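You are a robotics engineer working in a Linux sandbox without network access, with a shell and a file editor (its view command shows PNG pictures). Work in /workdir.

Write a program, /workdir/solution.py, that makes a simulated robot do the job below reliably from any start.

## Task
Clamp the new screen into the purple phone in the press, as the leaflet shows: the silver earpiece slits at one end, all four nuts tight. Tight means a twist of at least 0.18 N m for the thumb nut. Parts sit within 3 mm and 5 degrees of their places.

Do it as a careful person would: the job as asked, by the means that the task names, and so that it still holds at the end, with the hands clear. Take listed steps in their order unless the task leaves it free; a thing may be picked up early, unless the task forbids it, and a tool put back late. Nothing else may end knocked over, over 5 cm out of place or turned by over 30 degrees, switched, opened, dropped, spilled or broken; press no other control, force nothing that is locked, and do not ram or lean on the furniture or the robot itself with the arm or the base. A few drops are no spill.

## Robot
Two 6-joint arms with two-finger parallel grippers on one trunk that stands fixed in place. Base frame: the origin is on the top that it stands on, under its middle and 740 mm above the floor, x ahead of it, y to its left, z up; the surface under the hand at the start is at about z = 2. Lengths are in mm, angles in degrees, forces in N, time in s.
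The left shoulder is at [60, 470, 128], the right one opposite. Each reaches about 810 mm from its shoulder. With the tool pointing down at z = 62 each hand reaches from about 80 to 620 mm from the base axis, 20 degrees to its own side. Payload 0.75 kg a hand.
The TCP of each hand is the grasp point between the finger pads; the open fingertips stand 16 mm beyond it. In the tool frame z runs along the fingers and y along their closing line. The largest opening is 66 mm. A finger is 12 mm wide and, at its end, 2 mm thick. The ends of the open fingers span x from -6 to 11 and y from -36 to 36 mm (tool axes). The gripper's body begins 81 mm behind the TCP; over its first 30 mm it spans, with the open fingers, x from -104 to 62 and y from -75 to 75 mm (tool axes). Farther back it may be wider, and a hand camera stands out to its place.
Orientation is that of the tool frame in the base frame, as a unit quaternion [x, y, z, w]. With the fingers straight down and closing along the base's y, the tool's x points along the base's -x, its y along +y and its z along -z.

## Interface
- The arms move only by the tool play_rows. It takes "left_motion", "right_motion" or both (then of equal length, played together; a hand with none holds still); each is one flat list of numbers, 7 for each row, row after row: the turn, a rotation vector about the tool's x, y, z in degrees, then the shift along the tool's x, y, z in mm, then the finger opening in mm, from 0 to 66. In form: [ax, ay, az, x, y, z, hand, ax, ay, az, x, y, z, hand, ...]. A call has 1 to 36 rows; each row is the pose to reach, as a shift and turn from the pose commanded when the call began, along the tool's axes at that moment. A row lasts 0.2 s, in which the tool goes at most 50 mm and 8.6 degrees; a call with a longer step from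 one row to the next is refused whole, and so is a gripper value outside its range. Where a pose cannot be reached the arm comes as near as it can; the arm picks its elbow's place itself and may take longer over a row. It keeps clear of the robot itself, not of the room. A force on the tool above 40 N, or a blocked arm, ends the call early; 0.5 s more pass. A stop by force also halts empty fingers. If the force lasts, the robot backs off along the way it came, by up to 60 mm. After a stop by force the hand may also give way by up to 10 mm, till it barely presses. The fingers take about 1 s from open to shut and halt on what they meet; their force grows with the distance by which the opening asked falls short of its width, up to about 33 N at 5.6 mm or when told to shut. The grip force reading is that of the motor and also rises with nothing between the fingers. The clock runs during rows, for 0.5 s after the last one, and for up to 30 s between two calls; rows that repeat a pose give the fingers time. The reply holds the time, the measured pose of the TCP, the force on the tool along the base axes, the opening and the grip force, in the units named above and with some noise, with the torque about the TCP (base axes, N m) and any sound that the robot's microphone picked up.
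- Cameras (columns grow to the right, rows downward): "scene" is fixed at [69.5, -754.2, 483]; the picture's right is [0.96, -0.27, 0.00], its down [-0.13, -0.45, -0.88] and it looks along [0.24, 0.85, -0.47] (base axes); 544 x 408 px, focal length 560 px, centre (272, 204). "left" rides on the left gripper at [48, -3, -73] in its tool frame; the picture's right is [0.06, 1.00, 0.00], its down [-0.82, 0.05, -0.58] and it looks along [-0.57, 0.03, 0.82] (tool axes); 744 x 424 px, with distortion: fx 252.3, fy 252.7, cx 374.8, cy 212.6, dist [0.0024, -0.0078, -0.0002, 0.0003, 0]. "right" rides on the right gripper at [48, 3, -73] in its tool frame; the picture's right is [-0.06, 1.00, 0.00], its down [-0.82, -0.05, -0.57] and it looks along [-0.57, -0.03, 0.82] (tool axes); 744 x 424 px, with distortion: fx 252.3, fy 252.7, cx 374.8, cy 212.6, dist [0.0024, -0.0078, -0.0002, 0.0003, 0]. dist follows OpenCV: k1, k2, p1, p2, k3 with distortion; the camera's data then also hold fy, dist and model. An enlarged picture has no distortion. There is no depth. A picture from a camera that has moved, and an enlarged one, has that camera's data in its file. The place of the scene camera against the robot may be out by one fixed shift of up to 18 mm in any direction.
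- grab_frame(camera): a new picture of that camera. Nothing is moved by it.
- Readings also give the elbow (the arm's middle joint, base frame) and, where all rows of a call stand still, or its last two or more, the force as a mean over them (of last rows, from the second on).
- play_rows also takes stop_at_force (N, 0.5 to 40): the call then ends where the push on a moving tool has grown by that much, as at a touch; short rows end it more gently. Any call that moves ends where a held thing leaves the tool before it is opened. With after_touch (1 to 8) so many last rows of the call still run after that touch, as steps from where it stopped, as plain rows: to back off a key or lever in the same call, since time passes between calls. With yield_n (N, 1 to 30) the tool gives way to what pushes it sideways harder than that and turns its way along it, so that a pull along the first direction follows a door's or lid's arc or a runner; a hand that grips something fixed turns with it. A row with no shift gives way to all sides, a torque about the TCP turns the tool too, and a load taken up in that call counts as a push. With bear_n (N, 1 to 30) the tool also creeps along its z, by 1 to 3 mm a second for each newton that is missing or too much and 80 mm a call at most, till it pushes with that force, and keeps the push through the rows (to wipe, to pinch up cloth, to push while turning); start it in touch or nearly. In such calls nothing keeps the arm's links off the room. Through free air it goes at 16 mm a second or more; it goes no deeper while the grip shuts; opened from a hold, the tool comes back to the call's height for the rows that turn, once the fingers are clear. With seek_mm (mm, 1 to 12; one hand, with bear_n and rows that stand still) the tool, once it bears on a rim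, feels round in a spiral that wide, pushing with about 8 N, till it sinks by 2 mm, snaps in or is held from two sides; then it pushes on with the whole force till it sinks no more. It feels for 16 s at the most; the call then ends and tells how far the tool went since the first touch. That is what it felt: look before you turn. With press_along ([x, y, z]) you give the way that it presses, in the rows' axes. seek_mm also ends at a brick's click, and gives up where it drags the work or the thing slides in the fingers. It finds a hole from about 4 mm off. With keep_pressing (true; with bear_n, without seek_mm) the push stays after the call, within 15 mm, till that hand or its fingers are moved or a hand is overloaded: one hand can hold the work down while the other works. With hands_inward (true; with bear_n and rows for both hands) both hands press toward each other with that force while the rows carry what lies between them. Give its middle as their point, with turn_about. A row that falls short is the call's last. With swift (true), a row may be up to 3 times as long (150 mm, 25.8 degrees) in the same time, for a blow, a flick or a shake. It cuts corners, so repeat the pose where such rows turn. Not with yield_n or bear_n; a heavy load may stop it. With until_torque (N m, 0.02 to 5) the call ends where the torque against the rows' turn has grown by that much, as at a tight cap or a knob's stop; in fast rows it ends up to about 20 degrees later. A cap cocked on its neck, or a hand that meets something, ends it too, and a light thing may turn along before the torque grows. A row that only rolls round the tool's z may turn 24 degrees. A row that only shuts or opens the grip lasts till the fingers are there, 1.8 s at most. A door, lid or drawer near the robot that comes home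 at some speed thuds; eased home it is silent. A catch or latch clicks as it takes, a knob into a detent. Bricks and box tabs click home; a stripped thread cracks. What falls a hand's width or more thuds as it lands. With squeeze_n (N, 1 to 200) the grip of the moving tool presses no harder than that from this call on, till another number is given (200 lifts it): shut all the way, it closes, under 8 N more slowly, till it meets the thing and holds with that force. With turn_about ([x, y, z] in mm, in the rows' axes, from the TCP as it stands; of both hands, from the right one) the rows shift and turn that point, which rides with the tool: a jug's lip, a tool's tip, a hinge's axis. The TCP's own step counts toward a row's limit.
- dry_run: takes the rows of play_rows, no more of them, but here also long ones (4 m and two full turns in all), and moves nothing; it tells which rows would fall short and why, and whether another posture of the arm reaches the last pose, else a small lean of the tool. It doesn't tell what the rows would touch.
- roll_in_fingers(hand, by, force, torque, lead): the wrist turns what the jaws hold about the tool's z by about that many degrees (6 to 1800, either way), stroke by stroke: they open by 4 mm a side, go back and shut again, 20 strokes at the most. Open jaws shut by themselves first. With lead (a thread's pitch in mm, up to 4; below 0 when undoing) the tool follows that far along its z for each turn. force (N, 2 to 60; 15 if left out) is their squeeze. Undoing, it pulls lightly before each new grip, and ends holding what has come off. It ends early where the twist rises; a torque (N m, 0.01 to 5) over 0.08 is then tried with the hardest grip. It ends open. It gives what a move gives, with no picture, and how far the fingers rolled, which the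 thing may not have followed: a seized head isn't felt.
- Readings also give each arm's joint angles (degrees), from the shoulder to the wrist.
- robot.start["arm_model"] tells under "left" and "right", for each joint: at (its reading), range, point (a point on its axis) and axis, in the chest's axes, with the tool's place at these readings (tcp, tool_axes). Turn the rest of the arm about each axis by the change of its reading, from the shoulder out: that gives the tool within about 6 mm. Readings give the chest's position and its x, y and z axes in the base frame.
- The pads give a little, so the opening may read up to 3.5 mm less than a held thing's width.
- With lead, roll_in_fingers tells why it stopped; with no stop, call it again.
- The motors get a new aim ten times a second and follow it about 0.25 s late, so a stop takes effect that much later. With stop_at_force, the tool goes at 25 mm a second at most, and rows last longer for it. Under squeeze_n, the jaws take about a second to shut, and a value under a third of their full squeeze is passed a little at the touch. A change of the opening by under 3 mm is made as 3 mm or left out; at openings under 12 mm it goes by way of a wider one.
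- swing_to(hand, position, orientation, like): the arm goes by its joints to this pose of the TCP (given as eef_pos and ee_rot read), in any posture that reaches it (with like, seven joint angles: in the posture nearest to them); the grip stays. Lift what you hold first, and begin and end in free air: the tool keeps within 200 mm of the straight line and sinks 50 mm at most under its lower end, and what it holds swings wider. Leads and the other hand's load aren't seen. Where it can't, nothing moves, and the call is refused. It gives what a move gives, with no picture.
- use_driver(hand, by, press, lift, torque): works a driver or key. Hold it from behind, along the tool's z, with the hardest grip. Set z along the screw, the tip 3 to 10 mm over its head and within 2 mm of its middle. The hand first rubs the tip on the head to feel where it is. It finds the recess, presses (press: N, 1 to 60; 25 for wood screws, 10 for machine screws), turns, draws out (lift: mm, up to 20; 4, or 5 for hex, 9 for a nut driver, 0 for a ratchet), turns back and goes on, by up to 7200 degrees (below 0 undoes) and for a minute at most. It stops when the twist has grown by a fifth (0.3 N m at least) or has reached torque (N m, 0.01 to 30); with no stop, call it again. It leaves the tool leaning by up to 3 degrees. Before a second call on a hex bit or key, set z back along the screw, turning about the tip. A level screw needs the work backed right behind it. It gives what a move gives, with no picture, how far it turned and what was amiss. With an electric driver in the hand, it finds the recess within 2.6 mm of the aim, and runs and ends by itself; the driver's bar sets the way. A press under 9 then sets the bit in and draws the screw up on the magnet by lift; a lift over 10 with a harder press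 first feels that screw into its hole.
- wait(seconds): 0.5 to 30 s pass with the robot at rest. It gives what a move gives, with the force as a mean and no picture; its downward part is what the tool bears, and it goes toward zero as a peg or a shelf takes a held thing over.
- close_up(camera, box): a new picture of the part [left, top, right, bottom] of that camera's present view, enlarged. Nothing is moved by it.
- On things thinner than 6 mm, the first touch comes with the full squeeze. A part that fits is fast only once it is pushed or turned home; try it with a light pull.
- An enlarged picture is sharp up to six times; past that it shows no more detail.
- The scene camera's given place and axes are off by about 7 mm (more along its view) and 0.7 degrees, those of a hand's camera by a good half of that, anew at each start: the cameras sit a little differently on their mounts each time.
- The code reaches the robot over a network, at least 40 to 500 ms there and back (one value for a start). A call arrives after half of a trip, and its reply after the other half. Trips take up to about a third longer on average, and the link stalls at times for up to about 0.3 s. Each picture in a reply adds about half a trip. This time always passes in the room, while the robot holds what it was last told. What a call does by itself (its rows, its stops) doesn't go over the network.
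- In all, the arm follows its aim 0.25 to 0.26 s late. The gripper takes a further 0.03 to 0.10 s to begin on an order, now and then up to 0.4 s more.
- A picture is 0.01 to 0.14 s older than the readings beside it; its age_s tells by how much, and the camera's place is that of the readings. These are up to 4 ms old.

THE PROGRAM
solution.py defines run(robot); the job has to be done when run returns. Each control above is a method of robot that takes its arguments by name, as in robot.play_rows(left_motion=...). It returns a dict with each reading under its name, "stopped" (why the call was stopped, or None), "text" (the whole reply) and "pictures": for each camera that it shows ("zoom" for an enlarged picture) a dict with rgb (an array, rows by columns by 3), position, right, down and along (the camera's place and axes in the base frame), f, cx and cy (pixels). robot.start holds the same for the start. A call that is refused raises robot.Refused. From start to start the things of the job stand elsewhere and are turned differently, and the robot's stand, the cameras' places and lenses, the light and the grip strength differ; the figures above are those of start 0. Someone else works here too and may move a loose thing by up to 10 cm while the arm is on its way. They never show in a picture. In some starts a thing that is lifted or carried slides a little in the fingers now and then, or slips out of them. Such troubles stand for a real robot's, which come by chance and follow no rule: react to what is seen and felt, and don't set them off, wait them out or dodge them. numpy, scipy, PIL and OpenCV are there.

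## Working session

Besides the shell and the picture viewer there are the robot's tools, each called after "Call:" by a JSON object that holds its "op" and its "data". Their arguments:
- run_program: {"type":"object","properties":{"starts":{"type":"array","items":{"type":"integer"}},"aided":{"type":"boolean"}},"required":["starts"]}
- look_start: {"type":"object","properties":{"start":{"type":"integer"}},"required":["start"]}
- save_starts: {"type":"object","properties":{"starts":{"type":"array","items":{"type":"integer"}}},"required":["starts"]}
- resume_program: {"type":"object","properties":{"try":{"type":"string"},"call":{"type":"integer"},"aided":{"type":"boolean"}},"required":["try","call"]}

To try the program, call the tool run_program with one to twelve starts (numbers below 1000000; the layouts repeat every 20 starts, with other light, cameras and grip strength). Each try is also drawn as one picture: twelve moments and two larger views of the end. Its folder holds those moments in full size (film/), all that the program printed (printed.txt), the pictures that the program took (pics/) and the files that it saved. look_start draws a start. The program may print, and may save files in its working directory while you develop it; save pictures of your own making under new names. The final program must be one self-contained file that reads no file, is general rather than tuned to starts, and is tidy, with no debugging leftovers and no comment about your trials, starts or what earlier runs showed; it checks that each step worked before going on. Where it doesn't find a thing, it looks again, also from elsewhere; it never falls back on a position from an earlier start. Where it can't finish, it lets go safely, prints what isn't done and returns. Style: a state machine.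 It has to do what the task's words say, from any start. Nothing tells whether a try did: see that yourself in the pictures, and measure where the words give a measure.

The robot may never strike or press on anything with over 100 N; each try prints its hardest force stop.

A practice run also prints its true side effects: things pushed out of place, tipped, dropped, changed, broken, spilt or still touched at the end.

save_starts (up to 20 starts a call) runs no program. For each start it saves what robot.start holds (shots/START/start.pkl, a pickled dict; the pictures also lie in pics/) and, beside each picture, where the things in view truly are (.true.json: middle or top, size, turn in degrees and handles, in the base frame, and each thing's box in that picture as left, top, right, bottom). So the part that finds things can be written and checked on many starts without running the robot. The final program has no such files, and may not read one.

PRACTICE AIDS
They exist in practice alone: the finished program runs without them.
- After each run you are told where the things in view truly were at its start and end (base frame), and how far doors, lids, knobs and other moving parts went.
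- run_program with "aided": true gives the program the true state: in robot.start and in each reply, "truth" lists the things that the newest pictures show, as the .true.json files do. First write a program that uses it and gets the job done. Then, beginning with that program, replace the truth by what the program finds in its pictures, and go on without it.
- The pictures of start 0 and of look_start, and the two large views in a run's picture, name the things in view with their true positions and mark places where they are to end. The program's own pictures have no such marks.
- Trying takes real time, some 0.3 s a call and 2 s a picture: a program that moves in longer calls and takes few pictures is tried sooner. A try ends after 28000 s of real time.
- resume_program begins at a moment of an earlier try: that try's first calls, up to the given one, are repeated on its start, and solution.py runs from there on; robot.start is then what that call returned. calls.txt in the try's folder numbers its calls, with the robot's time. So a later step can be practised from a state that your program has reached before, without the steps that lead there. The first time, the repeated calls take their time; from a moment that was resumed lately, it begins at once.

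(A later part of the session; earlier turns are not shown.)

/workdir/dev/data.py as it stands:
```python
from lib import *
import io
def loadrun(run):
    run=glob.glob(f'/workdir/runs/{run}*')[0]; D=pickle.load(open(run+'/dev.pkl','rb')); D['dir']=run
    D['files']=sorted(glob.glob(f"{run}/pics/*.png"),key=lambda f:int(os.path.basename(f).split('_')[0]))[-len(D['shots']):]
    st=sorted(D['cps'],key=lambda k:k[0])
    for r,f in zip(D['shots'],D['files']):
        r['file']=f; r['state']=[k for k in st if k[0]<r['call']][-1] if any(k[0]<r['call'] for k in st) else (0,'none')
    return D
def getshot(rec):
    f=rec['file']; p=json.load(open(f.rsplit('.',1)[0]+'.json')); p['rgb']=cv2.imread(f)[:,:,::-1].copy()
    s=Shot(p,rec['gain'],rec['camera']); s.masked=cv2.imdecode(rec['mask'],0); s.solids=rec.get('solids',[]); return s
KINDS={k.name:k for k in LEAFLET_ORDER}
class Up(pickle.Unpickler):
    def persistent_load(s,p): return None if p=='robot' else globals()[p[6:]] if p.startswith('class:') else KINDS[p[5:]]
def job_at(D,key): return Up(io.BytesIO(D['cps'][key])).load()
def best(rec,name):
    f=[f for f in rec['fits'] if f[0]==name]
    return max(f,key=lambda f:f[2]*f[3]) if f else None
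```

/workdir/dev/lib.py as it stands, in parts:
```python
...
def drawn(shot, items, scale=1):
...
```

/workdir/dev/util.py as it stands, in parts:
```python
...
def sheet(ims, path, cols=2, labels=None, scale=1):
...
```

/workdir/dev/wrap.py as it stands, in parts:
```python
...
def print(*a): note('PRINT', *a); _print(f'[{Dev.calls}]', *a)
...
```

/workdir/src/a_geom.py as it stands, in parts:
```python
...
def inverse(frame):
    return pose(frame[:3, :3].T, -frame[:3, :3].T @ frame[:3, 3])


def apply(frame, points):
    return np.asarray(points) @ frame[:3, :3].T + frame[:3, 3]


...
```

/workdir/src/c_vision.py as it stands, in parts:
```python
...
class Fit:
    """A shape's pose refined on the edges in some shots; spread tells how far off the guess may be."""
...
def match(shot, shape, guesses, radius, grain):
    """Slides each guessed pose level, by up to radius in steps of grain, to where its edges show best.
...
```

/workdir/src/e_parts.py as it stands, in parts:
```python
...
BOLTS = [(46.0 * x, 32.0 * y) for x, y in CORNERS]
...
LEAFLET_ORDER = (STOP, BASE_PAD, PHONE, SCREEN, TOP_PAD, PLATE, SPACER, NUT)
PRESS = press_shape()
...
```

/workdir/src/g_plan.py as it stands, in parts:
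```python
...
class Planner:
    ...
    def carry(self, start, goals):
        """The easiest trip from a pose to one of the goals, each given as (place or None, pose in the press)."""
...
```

```bash
cd /workdir && awk -F'[][ ]' '$2>=596 && $2<=642' runs/026_start22/notes.txt | grep -v "ODD" | cut -c1-190 | head -40; echo; awk -F'[][ ]' '$2>=543 && $2<=566' runs/026_start31/notes.txt | grep -v "ODD" | cut -c1-190 | head -30
```

```text
[596 853]   fingers (33,) {} w 33.0 grip 0.1
[596 853] STATE inspect
[597 855]   move r 4 to [299.4   2.7  92.2] dq [-0.  -0.7 -3.7  0.   4.4 -0.1] miss [ 0.04  0.08  0.16  0.48  1.09 -1.99] F [5.4, 11.6, 0.6] w 33.0
[598 855]   locate thumb nut q0.95 n103 [299.72  -1.66  64.98] gap [-0.3   0.76  0.13 -0.8  -0.87 -0.17] tilt 0.3
[599 855]   press q0.88 n64 [ 0.03 -0.06  0.09 -0.23 -0.53  0.02] sd [0.19 0.16 0.34]
[599 855]   MIS inspect thumb nut [0.22 0.33 0.33 0.  ] [0.14 0.17 0.33]
[599 855] STATE choose
[599 855] STATE approach thumb nut right place 0 cost 10.2 lean 0 hand yaw -150
[600 858]   move r 10 to [446.8 -30.8  56.1] dq [-14.7  21.1 -31.9   0.3  11.1 -25.4] miss [ 0.29 -0.33 -0.35 -0.    0.3   4.02] F [-3.4, -4.5, -1.6] w 37.0
[601 858]   locate thumb nut q0.92 n99 [452.49 -29.14   2.44] gap [ 0.08  0.05 -0.92  1.08  1.18 -0.67] tilt 0.1
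[602 860]   move r 3 to [450.8 -26.1  32.5] dq [-0.   3.2 -0.5  0.1 -2.3  0.5] miss [ 0.28 -0.19  0.17  0.29  0.72  7.02] F [-9.3, -11.2, -1.2] w 37.0
[603 860]   locate thumb nut q0.98 n111 [452.47 -29.08   2.48] gap [-0.06  0.17  0.16 -0.02  0.06  0.04] tilt 0.1
[604 862]   hover 1 miss [-0.08 -0.   -0.06  0.12 -0.24  1.85] trim [ 0.01 -0.23  0.62  0.21 -0.4  -0.16] F [10.5, 11.4, 0.1]
[604 862] STATE grasp
[605 864]   sink z 5.4 miss [ 0.06  0.01 -0.16 -1.12 -0.5  -2.63] F [13.7, 14.9, -0.4] w 37.0
[606 865]   fingers (0,) {'squeeze_n': 20} w 23.4 grip 17.7
[607 867]   move r 4 to [448.8 -28.3  20.4] dq [-0.   0.1 -4.  -0.   3.9 -0. ] miss [-0.22  0.06  0.27 -0.45 -0.74 -1.73] F [6.3, 8.4, 0.2] w 23.4
[607 867] STATE bring
[608 872]   move r 18 to [295.6  56.3  82.4] dq [ 17.2  -4.8  -2.4   0.2   6.6 -62.3] miss [-0.07  0.03  0.02  0.15 -0.74  1.08] F [-4.0, -10.1, -3.7] w 23.4
[608 872] STATE align
[609 872]   locate thumb nut q1.00 n79 [297.89  57.81  82.66] gap [ 0.16  0.22  6.28 -0.32  0.01 -0.07] tilt 0.3
[610 872]   press q0.93 n92 [-0.    0.22  0.03  0.1   1.18  0.16] sd [0.09 0.22 0.39]
[612 876]   hover 2 miss [-0.01 -0.02 -0.25  0.27  0.35 -3.18] trim [ 0.09 -0.18  0.8   0.08 -0.64 -0.21] F [5.2, 11.7, 0.1]
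[613 876]   locate thumb nut q0.97 n76 [300.24  63.71  66.89] gap [-0.1  -0.13  0.9  -0.   -0.03 -0.05] tilt 0.1
[614 876]   press q0.96 n85 [0.   0.37 0.08 0.38 0.05 0.2 ] sd [0.13 0.32 0.48]
[614 876] PRINT Setback in align: the right arm cannot reach a pose
[614 876] STATE recover
[615 877]   fingers (0,) {} w 23.4 grip 16.8
[616 879]   move r 4 to [295.7  57.6  89.4] dq [-0.  -0.4 -3.2 -0.   3.5 -0. ] miss [ 0.18 -0.08  0.   -0.04 -0.38  4.21] F [-4.6, -9.7, -1.9] w 23.4
[616 879] STATE bring
[617 882]   move r 6 to [296.3  58.9  86. ] dq [-0.  -0.6  2.8  0.1 -2.2  0.5] miss [ 0.4  -0.26  0.25  0.23  0.17  4.52] F [1.9, 5.2, 1.1] w 23.4
[617 882] STATE align
[618 882]   locate thumb nut q1.00 n78 [298.69  60.06  86.2 ] gap [ 0.1   0.11  0.17 -0.02  0.01  0.  ] tilt 0.5
[619 882]   press q0.91 n85 [-0.05  0.16 -0.02 -0.38 -0.46  0.62] sd [0.1  0.31 0.39]
[623 889]   hover 4 miss [-0.35  0.09 -0.06 -0.04 -0.3  -3.64] trim [ 0.01 -0.09  0.89  0.2  -0.33 -0.19] F [5.8, 11.0, 0.3]
[624 889]   locate thumb nut q0.97 n76 [299.89  62.83  66.9 ] gap [ 0.34 -0.18  0.35  0.05  0.05 -0.06] tilt 0.1
[625 889]   press q0.99 n86 [-0.    0.41 -0.03  0.05 -0.01  1.94] sd [0.12 0.32 0.43]
[625 889] PRINT Setback in align: the right arm cannot reach a pose
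[625 889] STATE recover
[626 890]   fingers (0,) {} w 23.4 grip 19.5

[543 1025]   move r 2 to [389.6 -42.9  27.1] dq [-0.   0.4  5.1  0.1 -5.2 -0.1] miss [ 0.03 -0.17 -0.14 -0.32 -0.93  1.44] F [-2.8, -3.9, -0.7] w 37.0
[544 1025]   locate thumb nut q0.99 n107 [388.41 -44.51   2.76] gap [-0.07 -0.1  -0.31 -0.06  0.03  0.06] tilt 0.1
[548 1033]   hover 4 miss [ 0.07  0.04  0.03  0.69 -0.62 -0.38] trim [ 0.05 -0.15  0.33  0.05 -0.19  0.22] F [2.2, 1.5, 2.7]
[548 1033] STATE grasp
[549 1035]   sink z 5.7 miss [ 0.23 -0.08  0.04  0.28 -1.06  2.62] F [0.5, 0.2, 2.5] w 37.0
[550 1036]   sink z 4.2 miss [ 0.07  0.04  0.04 -0.35 -1.5   1.54] F [-1.3, -2.6, 2.6] w 37.0
[551 1038]   fingers (0,) {'squeeze_n': 20} w 25.1 grip 17.5
[552 1040]   move r 4 to [388.8 -44.4  23.8] dq [ 0.  -1.2 -1.7  0.   2.9 -0. ] miss [-0.55  0.43 -0.   -0.86 -1.25 -1.75] F [-1.0, -0.9, -2.0] w 25.1
[552 1040] STATE bring
[553 1047]   move r 28 to [202.3  89.8  86. ] dq [  23.4   12.4  -35.2   -0.    21.6 -125.9] miss [ 0.11  0.01 -0.24  0.35 -0.53  1.53] F [-1.3, -5.3, -2.5] w 25.1
[553 1047] STATE align
[554 1047]   locate thumb nut q1.00 n81 [203.75  90.71  83.06] gap [-0.05  0.07 -0.08 -1.19 -0.6  -0.12] tilt 0.1
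[555 1047]   press q0.94 n31 [ 0.05  0.04  0.22 -0.61  1.66 -0.36] sd [0.27 0.48 0.45]
[555 1047] PRINT Setback in align: the right arm cannot reach a pose
[555 1047] STATE recover
[556 1050]   fingers (0,) {} w 25.1 grip 17.8
[557 1052]   move r 4 to [200.2  81.  105.6] dq [ 0.  -3.1  2.1 -0.   1.   0. ] miss [-0.28  0.07 -0.01 -0.2  -0.96 -3.  ] F [0.7, 3.7, -0.8] w 25.1
[557 1052] STATE bring
[558 1054]   move r 6 to [203.2  91.2  91.3] dq [ 0.1  5.4 -6.4 -0.1  0.8 -0.5] miss [ 0.23 -0.07  0.13  0.56 -1.22  6.7 ] F [-2.2, -9.9, -2.3] w 25.1
[558 1054] STATE align
[559 1054]   locate thumb nut q0.99 n80 [204.67  92.11  88.37] gap [-0.03 -0.03 -0.07  0.01 -0.    0.  ] tilt 0.2
[560 1054]   press q0.53 n31 [ 0.05 -0.02  0.17 -5.8   0.28 -0.17] sd [0.28 0.46 0.45]
[562 1060]   hover 2 miss [-0.19  0.21  0.15 -0.9  -0.18 -2.12] trim [-0.12  0.38 -0.24  0.26  0.28 -0.06] F [2.9, 13.9, 2.1]
[563 1060]   locate thumb nut q1.00 n81 [198.6   97.21  68.12] gap [ 0.71 -1.31 -0.06  0.15  0.09  0.3 ] tilt 1.3
[564 1060]   press q0.48 n28 [-0.04  0.05 -0.18 -9.03  0.42  0.35] sd [0.29 0.55 0.44]
[564 1060]   press q0.24 n31 [  1.67  -0.15  -0.08 -10.66  -3.75  -3.43] sd [0.36 0.63 0.21 0.33 0.62 0.45]
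[564 1060]   press q0.24 n31 [  0.6   -2.51   1.39 -10.91  -0.85  -0.65] sd [0.34 0.78 0.41 0.37 0.73 0.81]
[564 1060]   press q0.40 n36 [  1.64   0.45  -0.48  37.79  -8.61 -11.06] sd [3.33 1.02 0.54 1.63 2.1  9.31]
[564 1060]   press q0.24 n32 [ 6.54 -5.71  3.82 -8.61 -6.49  1.68] sd [0.34 0.69 0.32 0.41 0.46 0.51]
[564 1060]   press q0.17 n19 [-0.12  2.5  -7.01 -6.6   3.42 -0.69] sd [0.74 0.44 0.29 0.44 0.32 0.67]
```

```bash
cd /workdir && for s in 20 21 22 24 25 26 27 28 29 30 31; do echo -n "$s: "; grep "MIS ins.* thumb\|nut does not go" runs/026_start$s/notes.txt | sed -E 's/.*MIS ins(e|p)[a-z]* thumb nut \[ *([^ ]+) +([^ ]+) +([^ ]+).*/\1 \2 \3 t\4;/; s/.*does not go.*/NOGO/' | tr '\n' ' '; echo; done; awk -F'[][ ]' '$2>=420 && $2<=444' runs/026_start25/notes.txt | cut -c1-170; cd dev; python3 v.py 026_start25 432 433 443 444 raw
```

```text
20: e 0.49 0.18 t0.23; p 0.08 0.39 t0.05; e 0.48 -0.01 t0.07; p 0.58 0.35 t0.31; e 0.45 -0.24 t0.23; p 0.22 0.44 t0.11; e 0.61 0.12 t0.17; p 0.69 0.36 t0.29; 
21: e 0.22 -0. t0.22; p 0.13 0.34 t0.32; e 0.78 -0.11 t0.14; p 0.5 0.4 t0.26; e 0.52 -0.54 t0.21; p 0.2 -0.17 t0.52; 
22: e 0.58 0.31 t0.28; p 0.24 0.54 t0.06; e 0.54 -0.13 t0.21; p 0.48 0.38 t0.28; e 0.37 -0.1 t0.28; p 0.22 0.33 t0.33; e 0.29 0.24 t0.11; p 0.2 0.32 t0.3; 
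24: e 0.6 -0.08 t0.1; p 0.4 0.4 t0.11; e 1.35 -0.3 t0.34; p 0.17 0.68 t0.07; e 0.33 -0.07 t0.11; p 1.2 0.13 t0.39; e 1.16 -0.67 t0.17; p 0.82 0.35 t0.59; 
25: e 0.18 1.32 t0.31; e 0.38 -0.39 t0.31; p 0.17 0.54 t0.18; e 0.57 -0.19 t0.1; p 0.57 0.13 t0.33; e 0.13 0. t0.19; p 0.69 0.01 t0.29; 
26: e 0.16 -0.1 t0.21; p 0.12 0.39 t0.17; e 0.59 -0.34 t0.31; p 0.41 0.28 t0.21; e 0.76 0.28 t0.28; p 0.6 0.28 t0.22; NOGO NOGO e 1.34 -0.16 t0.18; p 1.29 0.18 t0.47; 
27: e 0.38 0.36 t0.29; p 0.49 0.31 t0.17; e 0.61 0.27 t0.23; p 0.55 -0.25 t0.3; e 0.55 0.29 t0.2; p 0.56 0.41 t0.12; e 0.37 0.53 t0.15; p 1.64 0.87 t0.06; 
28: NOGO e 0.23 0.57 t0.36; p 0.2 0.38 t0.05; e 0.16 0.15 t0.19; p 0.25 0.56 t0.16; e 0.35 0.3 t0.15; p 0.65 0.53 t0.23; e 0.59 0.74 t0.38; p 0.75 0.38 t0.38; 
29: e 0.26 0.28 t0.29; p 0.34 0.53 t0.09; e 0.94 0.01 t0.12; p 0.89 0.29 t0.15; e 0.52 0.38 t0.23; p 0.63 0.86 t0.3; e 0.76 0.31 t0.1; p 0.44 0.11 t0.39; 
30: e 0.31 -0.01 t0.1; p 0.03 0.41 t0.12; e 0.46 0.19 t0.35; p 0.44 0.12 t0.47; e 0.21 -0.19 t0.03; p 0.14 0.09 t0.21; e 0.48 -0.15 t0.14; p 0.41 0.55 t0.42; 
31: e 0.59 0.08 t0.33; p 0.54 0.34 t0.27; e 0.81 -0.43 t0.22; p 0.49 -0.1 t0.32; e 0.8 0.89 t0.47; p 0.44 -0.13 t0.68; e 0.25 -0.11 t0.29; p 0.53 0.41 t0.26; 
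[420 769]   move r 13 to [ 339.1 -165.4   53.2] dq [ 47.4  27.1   2.6   0.1 -29.7  -2.6] miss [ 0.19  0.01 -0.17  0.47  0.98  1.31] F [1.1, 2.9, -0.4] w 37.2
[421 769]   locate thumb nut q0.95 n103 [ 336.69 -168.29    1.96] gap [ 0.18  0.08  0.49 -0.05  0.37 -0.94] tilt 0.3
[422 771]   move r 2 to [ 339.3 -166.2   25.5] dq [ 0.1  2.4  2.3 -0.2 -4.6 -0.5] miss [-0.08  0.01 -0.29  0.67 -0.25  0.56] F [3.1, 3.0, -0.3] w 37.2
[423 771]   locate thumb nut q0.99 n112 [ 336.35 -168.28    1.94] gap [-0.12  0.16 -0.28 -0.34  0.01 -0.02] tilt 0.1
[424 774]   hover 1 miss [-0.12 -0.18 -0.11  0.   -0.12  0.57] trim [ 0.13 -0.08  0.02  0.07  0.03  0.04] F [1.1, 0.1, 2.2]
[424 774] STATE grasp
[425 776]   sink z 4.8 miss [-0.2  -0.12 -0.01 -0.29 -0.33 -0.02] F [0.6, -0.7, 1.9] w 37.2
[426 777]   fingers (0,) {'squeeze_n': 20} w 24.1 grip 19.0
[427 780]   move r 4 to [ 337.  -167.5   23.2] dq [-0.  -2.  -1.3  0.   3.3 -0. ] miss [-0.22  0.2  -0.   -0.47 -0.72 -0.45] F [0.2, 0.3, -2.1] w 24.1
[427 780] STATE bring
[428 783]   move r 12 to [206.3   3.2  84.4] dq [ 24.9  10.9 -30.3   0.3  18.8  15.2] miss [-0.03  0.08  0.64 -1.69  0.4   1.1 ] F [-0.5, 1.2, -1.2] w 24.1
[428 783] STATE align
[429 783]   locate thumb nut q1.00 n81 [205.44   1.7   82.72] gap [ 0.38 -0.1  -0.5   0.65  1.13 -0.04] tilt 0.4
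[430 783]   press q0.92 n65 [-0.03  0.02  0.33 -1.01 -0.74  0.07] sd [0.17 0.16 0.37]
[431 786]   hover 1 miss [-0.15 -0.08 -0.06 -0.16 -0.19  0.13] trim [ 0.05 -0.12  0.12  0.16 -0.17 -0.02] F [1.4, -0.6, 0.9]
[432 786]   locate thumb nut q0.95 n77 [205.51  -0.95  70.34] gap [ 0.05  0.02 -0.09  0.01  0.04 -0.04] tilt 0.1
[433 786]   press q1.00 n62 [-0.13 -0.22 -0.26  1.84 -0.3   1.84] sd [0.18 0.15 0.36]
[439 799]   hover 6 miss [ 0.07  0.06 -0.06  0.09  0.28  0.35] trim [ 0.1  -0.03 -0.07  0.    0.12  0.04] F [1.9, 1.2, 2.6]
[439 799] STATE insert
[440 801]   sink z 66.6 miss [ 0.29  0.09 -0.09 -0.08 -0.16  2.82] F [-0.3, -1.2, 6.6] w 23.3
[440 801]   MIS insert thumb nut [0.18 1.32 0.31 0.  ] [-0.09 -0.15  1.32]
[440 801] STATE release
[441 802]   fingers (33,) {} w 33.4 grip 0.1
[441 802] STATE inspect
[442 804]   move r 4 to [207.7  -1.7  95.4] dq [-0.  -1.2 -3.4 -0.   4.5  0. ] miss [-0.32 -0.    0.02 -0.06 -1.46 -0.81] F [-0.3, -1.2, -1.6] w 33.4
[443 804]   locate thumb nut q0.28 n30 [204.21  -7.45  66.95] gap [-8.43 -3.7   5.97 -2.74 -5.79 -0.29] tilt 9.4
[444 804]   locate thumb nut q0.30 n30 [197.83  -2.5   69.8 ] gap [ 2.23 -2.14  1.8  -9.13 -0.83  2.56] tilt 3.1
[444 804] STATE seek
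[444 804] PRINT The thumb nut is not where it should be.
```

View /workdir/tmp/a.png

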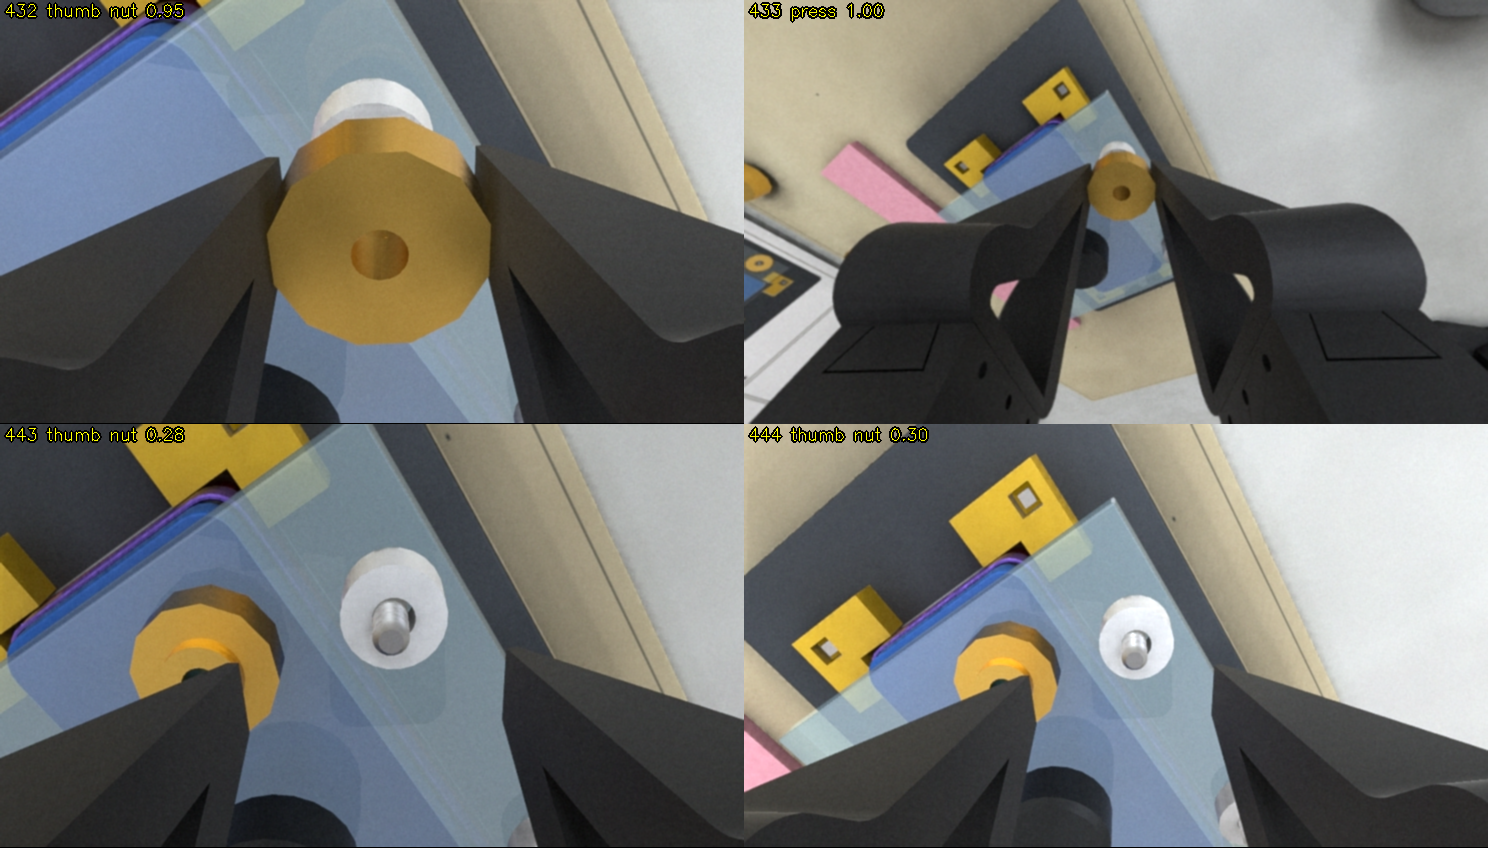

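```bash
cd /workdir/dev && cat > t_pz.py <<'E'
from data import *
np.set_printoptions(precision=2,suppress=True,linewidth=200)
cases=[]
for s in range(20,32):
    D=loadrun(f'026_start{s}'); S=D['shots']
    for a,b in zip(S,S[1:]):
        if a['state'][1]=='inspect' and a['state']==b['state'] and best(a,'thumb nut') and best(b,'press') and best(a,'thumb nut')[2]>0.7:
            nut=best(a,'thumb nut')[1]; guess=[f for f in b['fits'] if f[0]=='press'][0][4]
            cases.append((s,b['call'],getshot(b),guess,nut,a['camera'][:3,3]))
print(len(cases))
def lp(shot,guess,spread):
    starts=(guess,match(shot,PRESS,[guess],10,1.0)[0][1])
    fits=[Fit([shot],PRESS,guess,spread,start,reaches) for start in starts for reaches in ((3,2,2),(8,4,2))]
    return max(fits,key=lambda fit:fit.count-5*(fit.frame[2,3]-guess[2,3])**2)
def err(press,nut): 
    p=apply(inverse(press),nut[:3,3])[:2]; return np.linalg.norm(np.array(BOLTS)-p,axis=1).min()
print('nut z',np.percentile([c[4][2,3]-64.6 for c in cases],[5,25,50,75,95]))
e=np.array([err(c[3],c[4]) for c in cases]); print('guess',np.percentile(e,[50,75,90,100]))
for spread in ((0.4,0.4,0.6,3,3,2),(0.4,0.4,0.6,3,3,0.3),(0.4,0.4,0.6,3,3,0.1),(0.15,0.15,0.6,3,3,0.1),(0.15,0.15,0.6,3,3,0.3),(0.05,0.05,0.6,3,3,0.1),(0.1,0.1,0.2,1,1,0.2)):
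    F=[lp(c[2],c[3],spread) for c in cases]
    e=np.array([err(f.frame,c[4]) for f,c in zip(F,cases)]); print(spread,np.percentile(e,[50,75,90,100]),'q',np.percentile([f.quality for f in F],[0,10,50]),'z',np.percentile([f.frame[2,3]-18 for f in F],[0,50,100]))
E
python3 t_pz.py; sed -n 1,96p ../src/a_geom.py | grep -A8 "def gap_between\|def nudged"
```

```text
42
nut z [0.12 0.25 0.37 0.54 0.7 ]
guess [0.48 0.61 0.78 1.43]
(0.4, 0.4, 0.6, 3, 3, 2) [0.46 0.59 0.81 1.64] q [0.68 0.79 0.92] z [-0.28  0.03  0.82]
(0.4, 0.4, 0.6, 3, 3, 0.3) [0.48 0.64 0.82 1.56] q [0.67 0.8  0.91] z [-0.15  0.03  0.28]
(0.4, 0.4, 0.6, 3, 3, 0.1) [0.47 0.64 0.73 1.54] q [0.66 0.8  0.91] z [-0.03  0.01  0.03]
(0.15, 0.15, 0.6, 3, 3, 0.1) [0.41 0.54 0.81 1.62] q [0.69 0.79 0.91] z [-0.03  0.01  0.03]
(0.15, 0.15, 0.6, 3, 3, 0.3) [0.42 0.57 0.9  1.63] q [0.68 0.79 0.91] z [-0.16  0.05  0.34]
(0.05, 0.05, 0.6, 3, 3, 0.1) [0.39 0.55 0.91 1.75] q [0.69 0.8  0.91] z [-0.03  0.01  0.04]
(0.1, 0.1, 0.2, 1, 1, 0.2) [0.41 0.56 0.87 1.59] q [0.68 0.79 0.92] z [-0.1   0.03  0.11]
def nudged(frame, step):
    """The frame turned about its own origin by step[:3] and shifted by step[3:], in outer axes."""
    return pose(turn_of(step[:3]) @ frame[:3, :3], frame[:3, 3] + step[3:])


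def gap_between(frame, other):
    """The step that `nudged` needs to take `other` to `frame`."""
    return np.r_[vector_of(frame[:3, :3] @ other[:3, :3].T), frame[:3, 3] - other[:3, 3]]


def raised(frame, height):
    return flat(z=height) @ frame
```

```bash
cd /workdir/dev && cat > t_pz2.py <<'E'
from data import *
np.set_printoptions(precision=2,suppress=True,linewidth=200)
cases=[]
for s in range(20,32):
    D=loadrun(f'026_start{s}'); S=[r for r in D['shots'] if r['state'][1]=='align' and best(r,'press')]
    for a,b in zip(S,S[1:]):
        if a['state']==b['state']:
            j=job_at(D,a['state']); guess=j.bench.press
            cases.append((s,b['call'],j.carry.part.kind.name,getshot(a),getshot(b),guess,j.carry.goal))
print(len(cases))
def lp(shot,guess,spread):
    starts=(guess,match(shot,PRESS,[guess],10,1.0)[0][1])
    fits=[Fit([shot],PRESS,guess,spread,start,reaches) for start in starts for reaches in ((3,2,2),(8,4,2))]
    return max(fits,key=lambda fit:fit.count-5*(fit.frame[2,3]-guess[2,3])**2)
for spread in ((0.4,0.4,0.6,3,3,2),(0.3,0.3,0.6,3,3,0.4),(0.2,0.2,0.6,3,3,0.2),(0.1,0.1,0.6,3,3,0.1)):
    R=[]
    for c in cases:
        f,g=lp(c[3],c[5],spread),lp(c[4],c[5],spread); p,q,o=(f.frame@c[6])[:3,3],(g.frame@c[6])[:3,3],(c[5]@c[6])[:3,3]
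        R.append((np.linalg.norm((p-q)[:2]),abs(p-q)[2],np.linalg.norm((q-o)[:2]),abs(q-o)[2],min(f.quality,g.quality)))
    R=np.array(R); print(spread); print('  1-2 xy',np.percentile(R[:,0],[50,90,97,100]),'z',np.percentile(R[:,1],[50,90,100]),'2-prior xy',np.percentile(R[:,2],[50,90,97,100]),'z',np.percentile(R[:,3],[50,90,100]),'q',np.percentile(R[:,4],[0,5,50]))
    print('  ',[(c[0],c[1],c[2],round(r[0],1)) for c,r in zip(cases,R) if r[0]>1.0])
E
python3 t_pz2.py
```

```text
229
(0.4, 0.4, 0.6, 3, 3, 2)
  1-2 xy [0.31 0.95 1.25 3.95] z [0.23 0.7  2.03] 2-prior xy [0.63 1.46 1.96 5.86] z [0.27 0.68 1.78] q [0.53 0.69 0.93]
   [(22, 262, 'top pad', np.float64(1.2)), (22, 481, 'spacer', np.float64(2.3)), (24, 121, 'corner stop', np.float64(1.0)), (25, 182, 'corner stop', np.float64(1.2)), (25, 360, 'spacer', np.float64(1.2)), (25, 385, 'spacer', np.float64(1.3)), (25, 433, 'thumb nut', np.float64(1.5)), (25, 510, 'thumb nut', np.float64(1.0)), (26, 197, 'corner stop', np.float64(1.1)), (26, 373, 'top pad', np.float64(1.2)), (26, 458, 'spacer', np.float64(1.0)), (27, 283, 'top pad', np.float64(1.1)), (27, 327, 'pressure plate', np.float64(1.1)), (27, 479, 'thumb nut', np.float64(1.1)), (27, 544, 'thumb nut', np.float64(1.5)), (30, 241, 'phone', np.float64(1.1)), (31, 286, 'top pad', np.float64(4.0)), (31, 425, 'spacer', np.float64(1.1)), (31, 564, 'thumb nut', np.float64(3.8)), (31, 601, 'thumb nut', np.float64(1.3))]
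(0.3, 0.3, 0.6, 3, 3, 0.4)
  1-2 xy [0.31 0.91 1.42 3.89] z [0.13 0.41 1.93] 2-prior xy [0.63 1.45 1.95 5.71] z [0.15 0.48 1.51] q [0.47 0.7  0.93]
   [(22, 262, 'top pad', np.float64(1.3)), (22, 481, 'spacer', np.float64(2.2)), (24, 121, 'corner stop', np.float64(1.1)), (25, 182, 'corner stop', np.float64(1.2)), (25, 385, 'spacer', np.float64(1.3)), (25, 433, 'thumb nut', np.float64(1.8)), (26, 197, 'corner stop', np.float64(1.1)), (26, 373, 'top pad', np.float64(1.4)), (26, 664, 'thumb nut', np.float64(1.8)), (27, 283, 'top pad', np.float64(1.1)), (27, 327, 'pressure plate', np.float64(1.1)), (27, 544, 'thumb nut', np.float64(1.4)), (30, 241, 'phone', np.float64(1.1)), (31, 286, 'top pad', np.float64(3.9)), (31, 564, 'thumb nut', np.float64(3.8)), (31, 601, 'thumb nut', np.float64(2.1))]
(0.2, 0.2, 0.6, 3, 3, 0.2)
  1-2 xy [0.31 0.94 1.38 4.66] z [0.06 0.28 0.95] 2-prior xy [0.61 1.43 1.95 5.87] z [0.06 0.3  1.16] q [0.4  0.64 0.91]
   [(20, 511, 'spacer', np.float64(1.2)), (22, 262, 'top pad', np.float64(1.2)), (22, 481, 'spacer', np.float64(2.2)), (22, 678, 'thumb nut', np.float64(1.0)), (24, 121, 'corner stop', np.float64(1.2)), (25, 182, 'corner stop', np.float64(1.3)), (25, 385, 'spacer', np.float64(1.3)), (25, 433, 'thumb nut', np.float64(1.8)), (26, 197, 'corner stop', np.float64(1.1)), (26, 664, 'thumb nut', np.float64(1.4)), (27, 283, 'top pad', np.float64(1.1)), (27, 327, 'pressure plate', np.float64(1.1)), (27, 544, 'thumb nut', np.float64(1.4)), (28, 559, 'spacer', np.float64(1.0)), (28, 640, 'thumb nut', np.float64(2.6)), (28, 775, 'thumb nut', np.float64(1.3)), (30, 241, 'phone', np.float64(1.1)), (30, 446, 'spacer', np.float64(1.2)), (31, 286, 'top pad', np.float64(4.7)), (31, 564, 'thumb nut', np.float64(3.8)), (31, 601, 'thumb nut', np.float64(2.0))]
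(0.1, 0.1, 0.6, 3, 3, 0.1)
  1-2 xy [0.33 1.03 1.62 4.58] z [0.02 0.1  0.22] 2-prior xy [0.58 1.44 1.93 5.81] z [0.02 0.11 0.23] q [0.4  0.62 0.88]
   [(20, 511, 'spacer', np.float64(1.0)), (21, 190, 'base pad', np.float64(1.5)), (22, 262, 'top pad', np.float64(1.1)), (22, 481, 'spacer', np.float64(2.2)), (22, 678, 'thumb nut', np.float64(1.2)), (24, 121, 'corner stop', np.float64(1.1)), (24, 265, 'screen', np.float64(1.6)), (25, 182, 'corner stop', np.float64(1.2)), (25, 385, 'spacer', np.float64(1.3)), (25, 433, 'thumb nut', np.float64(1.8)), (26, 664, 'thumb nut', np.float64(1.7)), (26, 683, 'thumb nut', np.float64(1.5)), (27, 233, 'screen', np.float64(1.3)), (27, 283, 'top pad', np.float64(1.1)), (27, 327, 'pressure plate', np.float64(1.1)), (27, 544, 'thumb nut', np.float64(1.4)), (28, 559, 'spacer', np.float64(1.2)), (28, 640, 'thumb nut', np.float64(2.6)), (28, 775, 'thumb nut', np.float64(1.4)), (30, 241, 'phone', np.float64(1.2)), (31, 286, 'top pad', np.float64(4.6)), (31, 425, 'spacer', np.float64(1.2)), (31, 564, 'thumb nut', np.float64(3.8)), (31, 601, 'thumb nut', np.float64(1.7))]
```

```bash
cd /workdir/dev && cat > vv.py <<'E'
"""vv.py RUN:call ... : sheet with best fits drawn"""
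from data import *
SH={k.name:k.shape for k in LEAFLET_ORDER}; SH['press']=PRESS
ims=[];lab=[];C={}
for a in sys.argv[1:]:
    if ':' not in a: continue
    run,c=a.split(':'); D=C.setdefault(run,None) or loadrun(run); C[run]=D
    rec=next(r for r in D['shots'] if r['call']==int(c)); s=getshot(rec); B={n:best(rec,n) for n in {f[0] for f in rec['fits']} if n in SH}
    ims.append(np.clip(s.image,0,255).astype(np.uint8) if 'raw' in sys.argv else drawn(s,[(SH[n],b[1]) for n,b in B.items()])); lab.append(a[-9:]+' '+' '.join(f'{n} {b[2]:.2f}' for n,b in B.items()))
sheet(ims,'/workdir/tmp/a.png',min(2,len(ims)),lab)
E
python3 - <<'E'
from data import *
for s,c in ((22,481),(31,286),(27,283)):
    D=loadrun(f'026_start{s}'); print([r['call'] for r in D['shots'] if c-12<r['call']<=c and best(r,'press')])
E
python3 vv.py 026_start25:430 026_start25:433 026_start22:478 026_start22:481 026_start31:282 026_start31:286
```

```text
[478, 481]
[281, 286]
[280, 283]Traceback (most recent call last):
  File "/workdir/dev/vv.py", line 8, in <module>
    rec=next(r for r in D['shots'] if r['call']==int(c)); s=getshot(rec); B={n:best(rec,n) for n in {f[0] for f in rec['fits']} if n in SH}
StopIteration
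```

```bash
cd /workdir/dev && python3 vv.py 026_start25:430 026_start25:433 026_start22:478 026_start22:481 026_start31:281 026_start31:286
```

```text
(no output)
```

View /workdir/tmp/a.png

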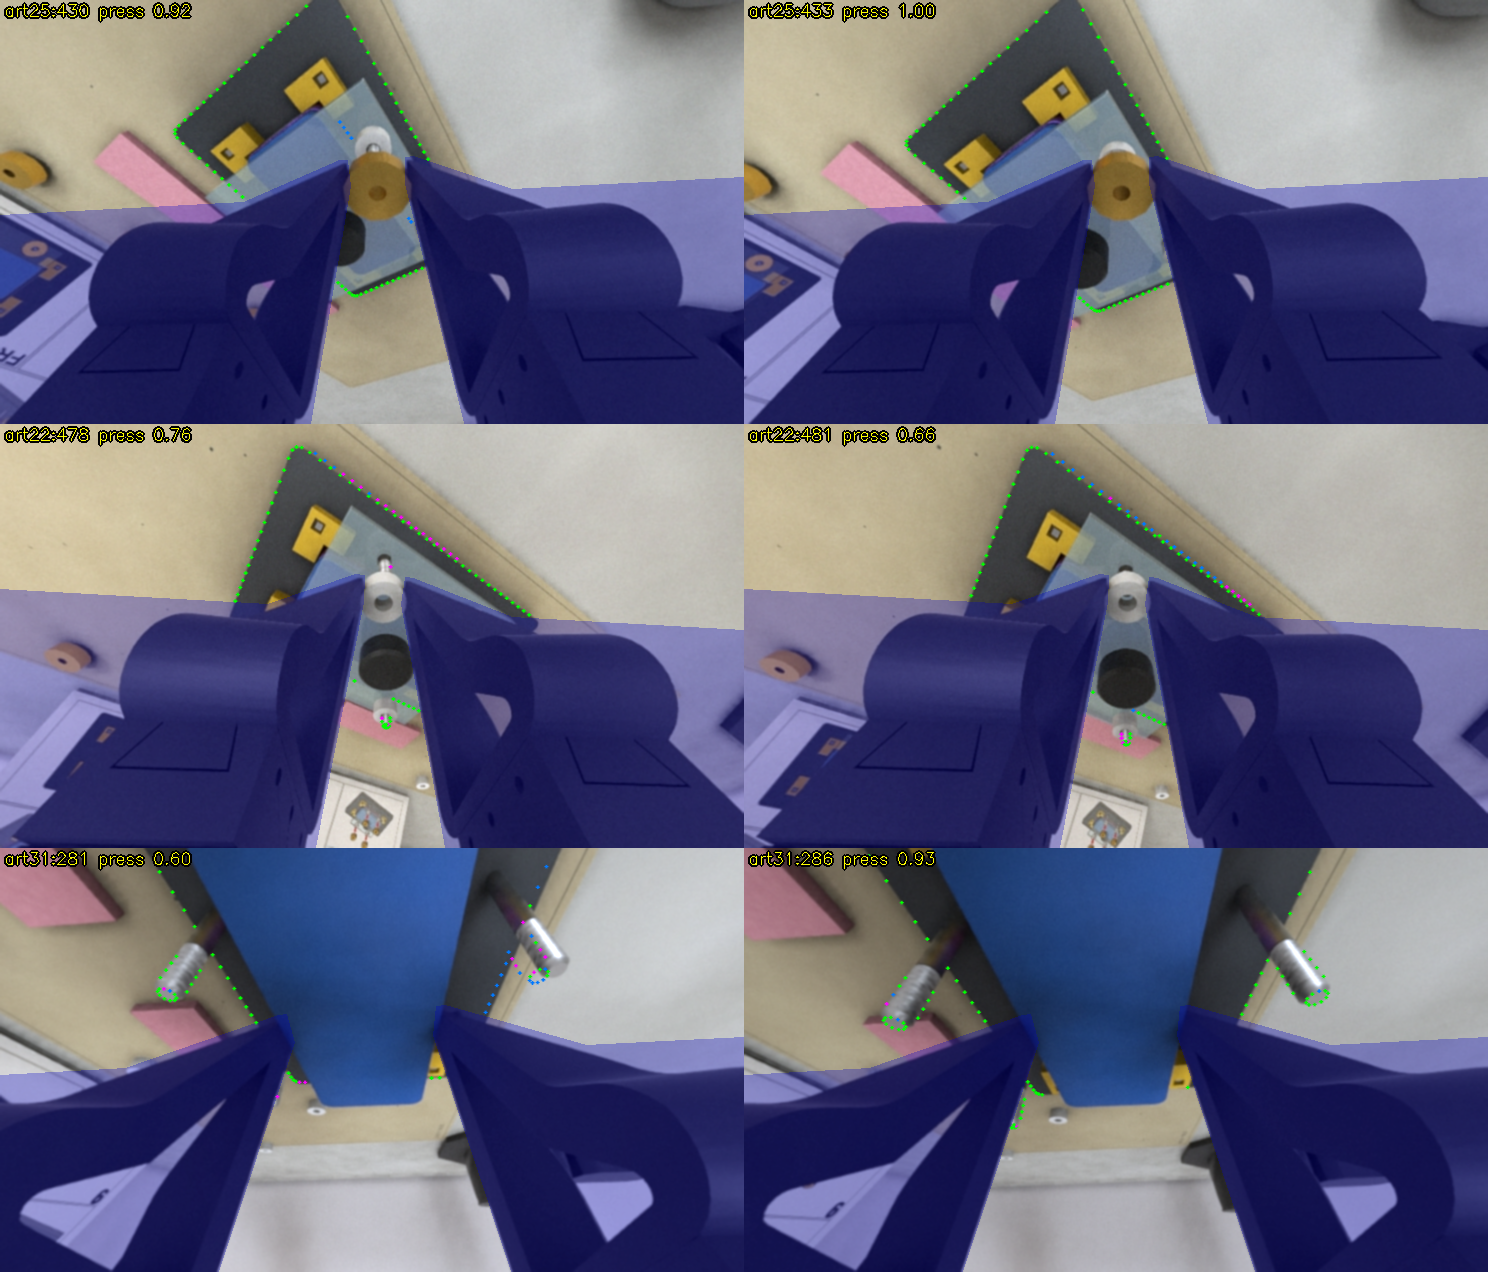

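```bash
cd /workdir/dev && awk -F'[][ ]' '$2>=318 && $2<=329' ../runs/026_start21/notes.txt | cut -c1-150 | head -22;  awk -F'[][ ]' '$2>=222 && $2<=236' ../runs/026_start24/notes.txt | cut -c1-150; python3 - <<'E'
from data import *
for s,a,b in ((21,318,329),(24,211,240),(28,255,280)):
    D=loadrun(f'026_start{s}'); print([r['call'] for r in D['shots'] if a<r['call']<=b])
E
```

```text
[318 492]   move r 16 to [ 155.7 -207.7   69.7] dq [ -4.  -44.2  64.8  -0.2 -21.2  12. ] miss [-0.04  0.02  0.01  1.82  1.13 -0.44] F [1.9, 2.5, -0.9]
[319 492]   locate pressure plate q0.91 n134 [ 153.93 -211.89    1.18] gap [-0.1  -0.19  0.12  0.82 -0.22 -0.49] tilt 0.2
[320 494]   move r 2 to [ 154.9 -209.1   42.6] dq [ 0.   2.6  3.  -0.1 -5.7  0. ] miss [-0.15  0.02 -0.07  0.16 -0.08 -1.11] F [-0.2, 1.1, -1.9] w 44.
[321 494]   locate pressure plate q0.89 n127 [ 153.75 -211.97    1.15] gap [-0.05  0.02 -0.04 -0.19 -0.08 -0.03] tilt 0.2
[322 496]   hover 1 miss [-0.2  -0.12 -0.19 -0.73 -0.58 -0.94] trim [-0.03 -0.24 -0.01  0.21  0.06 -0.3 ] F [1.6, 0.4, 2.6]
[322 496] STATE grasp
[323 498]   sink z 21.5 miss [-0.22 -0.16 -0.08 -0.92 -0.56 -0.33] F [1.2, 1.8, 3.6] w 44.1
[324 500]   fingers (0,) {'squeeze_n': 30} w 31.2 grip 20.2
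[325 502]   move r 4 to [ 152.1 -210.3   39.2] dq [ 0.1 -2.6 -1.7  0.1  4.4 -0.1] miss [-0.05  0.13  0.02 -1.42 -1.06 -1.45] F [0.6, 0.7, -2.5] w 31.2
[325 502] STATE bring
[326 506]   move r 18 to [199.5  33.1  99.7] dq [  3.8  40.7 -73.    0.3  32.3  17.8] miss [-0.18  0.12 -0.08 -0.08  0.1  -1.37] F [0.6, -2.1, -2.3] w
[326 506] STATE align
[327 506]   locate pressure plate q0.29 n34 [196.01  24.5   79.5 ] gap [ 0.36  0.55  0.31 -1.95 -5.9  -0.78] tilt 0.7
[328 506]   locate pressure plate q0.28 n36 [198.65  31.26  79.5 ] gap [-0.21 -1.9  -0.74  0.7   0.87 -0.79] tilt 1.8
[328 506]   locate pressure plate q0.34 n43 [200.39  31.64  81.01] gap [-0.76 -0.77  0.19  3.77  3.56  0.11] tilt 8.6
[328 506]   locate pressure plate q0.40 n51 [198.18  31.49  78.86] gap [-1.43  0.48 -1.57 -1.14 -1.28 -1.19] tilt 6.3
[328 506]   locate pressure plate q0.31 n40 [198.99  26.56  80.34] gap [ 0.36  0.41  0.35  3.65  0.71 -1.55] tilt 16.1
[328 506]   locate pressure plate q0.35 n43 [196.71  31.85  78.19] gap [-3.36  0.52 -1.62 -3.98 -3.3  -2.01] tilt 12.7
[328 506] PRINT Setback in align: the pressure plate is not seen in the fingers
[328 506] STATE recover
[329 508]   fingers (0,) {} w 31.2 grip 20.2
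[222 356]   sink z 4.1 miss [ 0.2   0.03 -0.1   0.18  0.32  0.73] F [1.0, -0.4, 2.4] w 65.8
[223 358]   fingers (0,) {'squeeze_n': 20} w 59.7 grip 19.9
[224 360]   move l 4 to [322.3 314.1  25.3] dq [ 0.  -2.8 -1.5  0.3  4.2 -0.4] miss [0.14 0.06 0.33 0.17 0.1  0.67] F [-0.2, -0.3, -2.3] w 59.7
[224 360] STATE bring
[225 364]   move l 15 to [200.1  76.9  47.2] dq [-41.2  15.2 -25.7   2.2   9.3 -29.5] miss [-0.16 -0.17 -0.08  1.93 -0.42  1.28] F [1.3, 0.4, -0.8] w 
[225 364] STATE align
[226 364]   locate phone q0.94 n191 [200.16  79.69  44.38] gap [-0.18 -0.4   0.04  0.01 -0.19  0.1 ] tilt 0.7
[227 364]   press q0.95 n71 [-0.08 -0.07 -0.02 -0.04 -0.53 -0.18] sd [0.06 0.09 0.1 ]
[230 369]   hover 3 miss [ 0.12  0.18  0.2  -0.51 -0.26  0.02] trim [ 0.   -0.2   0.02 -0.06  0.09 -0.18] F [-0.7, -0.2, 1.6]
[231 369]   locate phone q0.91 n185 [197.64  79.54  31.36] gap [0.05 0.21 0.01 0.01 0.01 0.01] tilt 0.3
[232 369]   press q0.96 n81 [-0.12 -0.02  0.03  0.09 -0.04 -0.1 ] sd [0.06 0.07 0.06]
[235 377] ODD play_rows {'stopped': 'stopped in row 5 (left hand): the held thing left the tool; the commanded pose is now the measured one', 'stopped
[235 377] PRINT Setback in align: the left arm was stopped: stopped in row 5 (left hand): the held thing left the tool; the commanded pose is now the 
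[235 377] STATE recover
[236 378]   fingers (0,) {} w 0.0 grip 12.6
[319, 321, 327, 328]
[214, 215, 217, 219, 226, 227, 231, 232]
[256, 258, 259, 266, 267, 268, 270, 272]
```

```bash
cd /workdir/dev && python3 vv.py 026_start21:321 026_start21:327 026_start28:267 026_start28:268 026_start28:270 026_start28:272;  awk -F'[][ ]' '$2>=258 && $2<=286' ../runs/026_start28/notes.txt | cut -c1-140 | grep -v "move\|STATE"
```

```text
[258 394]   locate screen q0.69 n76 [256.59  28.86  32.62] gap [-0.67 -0.08  0.13 -0.6   0.02  1.17] tilt 0.6
[259 394]   press q0.93 n75 [ 0.01  0.06 -0.04  0.09 -0.1   0.33] sd [0.06 0.07 0.08]
[261 398]   hover 2 miss [ 0.24 -0.27 -0.19  0.28 -0.1  -1.28] trim [ 0.05  0.14 -0.25  0.12  0.09 -0.  ] F [1.4, 2.3, 4.3]
[262 399]   sink z 29.8 miss [ 0.24 -0.27 -0.19  0.28 -0.1   1.24] F [-1.9, -4.1, 4.3] w 55.8
[262 399]   MIS insert screen [0.29 3.71 0.37 0.19] [ 0.27 -0.11  3.71]
[263 400]   fingers (64.5,) {} w 65.0 grip 0.0
[266 404]   locate screen q0.96 n134 [255.29  29.48  29.55] gap [ 0.25 -2.18  0.61 -3.07  1.69 -4.18] tilt 2.3
[267 404]   press q0.93 n114 [-0.    0.09  0.01 -0.35  0.11  0.21] sd [0.07 0.12 0.16]
[267 404]   MIS inspect screen [1.06 0.83 2.35 0.1 ] [-1.03  0.25  0.83]
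[268 404]   SEATED False
[268 404] PRINT The screen does not sit well.
[270 407]   locate screen q0.89 n117 [255.55  29.24  29.73] gap [ 0.74  1.57 -0.06  0.26 -0.23  0.18] tilt 1.1
[272 409]   locate screen q0.96 n120 [255.5   29.65  29.36] gap [-0.78 -2.16  0.08 -0.06  0.4  -0.37] tilt 2.8
[274 413]   hover 2 miss [ 0.24 -0.1   0.25 -0.39  0.12  0.65] trim [-0.02  0.1   0.11  0.06 -0.14 -0.  ] F [1.0, 0.5, 1.6]
[275 414]   sink z 32.0 miss [ 0.15 -0.05  0.3  -0.81 -0.06  0.59] F [0.0, 1.5, 2.9] w 65.0
[276 415]   sink z 31.0 miss [ 0.24 -0.08  0.3  -0.8  -0.42  0.39] F [-0.1, 1.0, 2.9] w 65.0
[277 416]   fingers (0,) {'squeeze_n': 14} w 43.6 grip 0.6
[277 416] PRINT Setback in grasp: the fingers did not close on the screen
[278 418]   fingers (68.5,) {} w 66.0 grip 0.0
[282 430]   locate screen q0.89 n108 [256.53  33.03  31.6 ] gap [0.11 2.74 0.3  1.03 3.39 2.24] tilt 0.2
[285 433]   locate screen q0.86 n121 [256.45  32.74  31.26] gap [ 0.11 -0.43 -0.09 -0.08 -0.29 -0.34] tilt 0.6
[286 433]   press q1.00 n125 [-0.04  0.14  0.02 -0.04 -0.02 -0.14] sd [0.08 0.12 0.17]
[286 433]   MIS inspect screen [3.53 2.9  0.75 0.31] [0.15 3.52 2.9 ]
```

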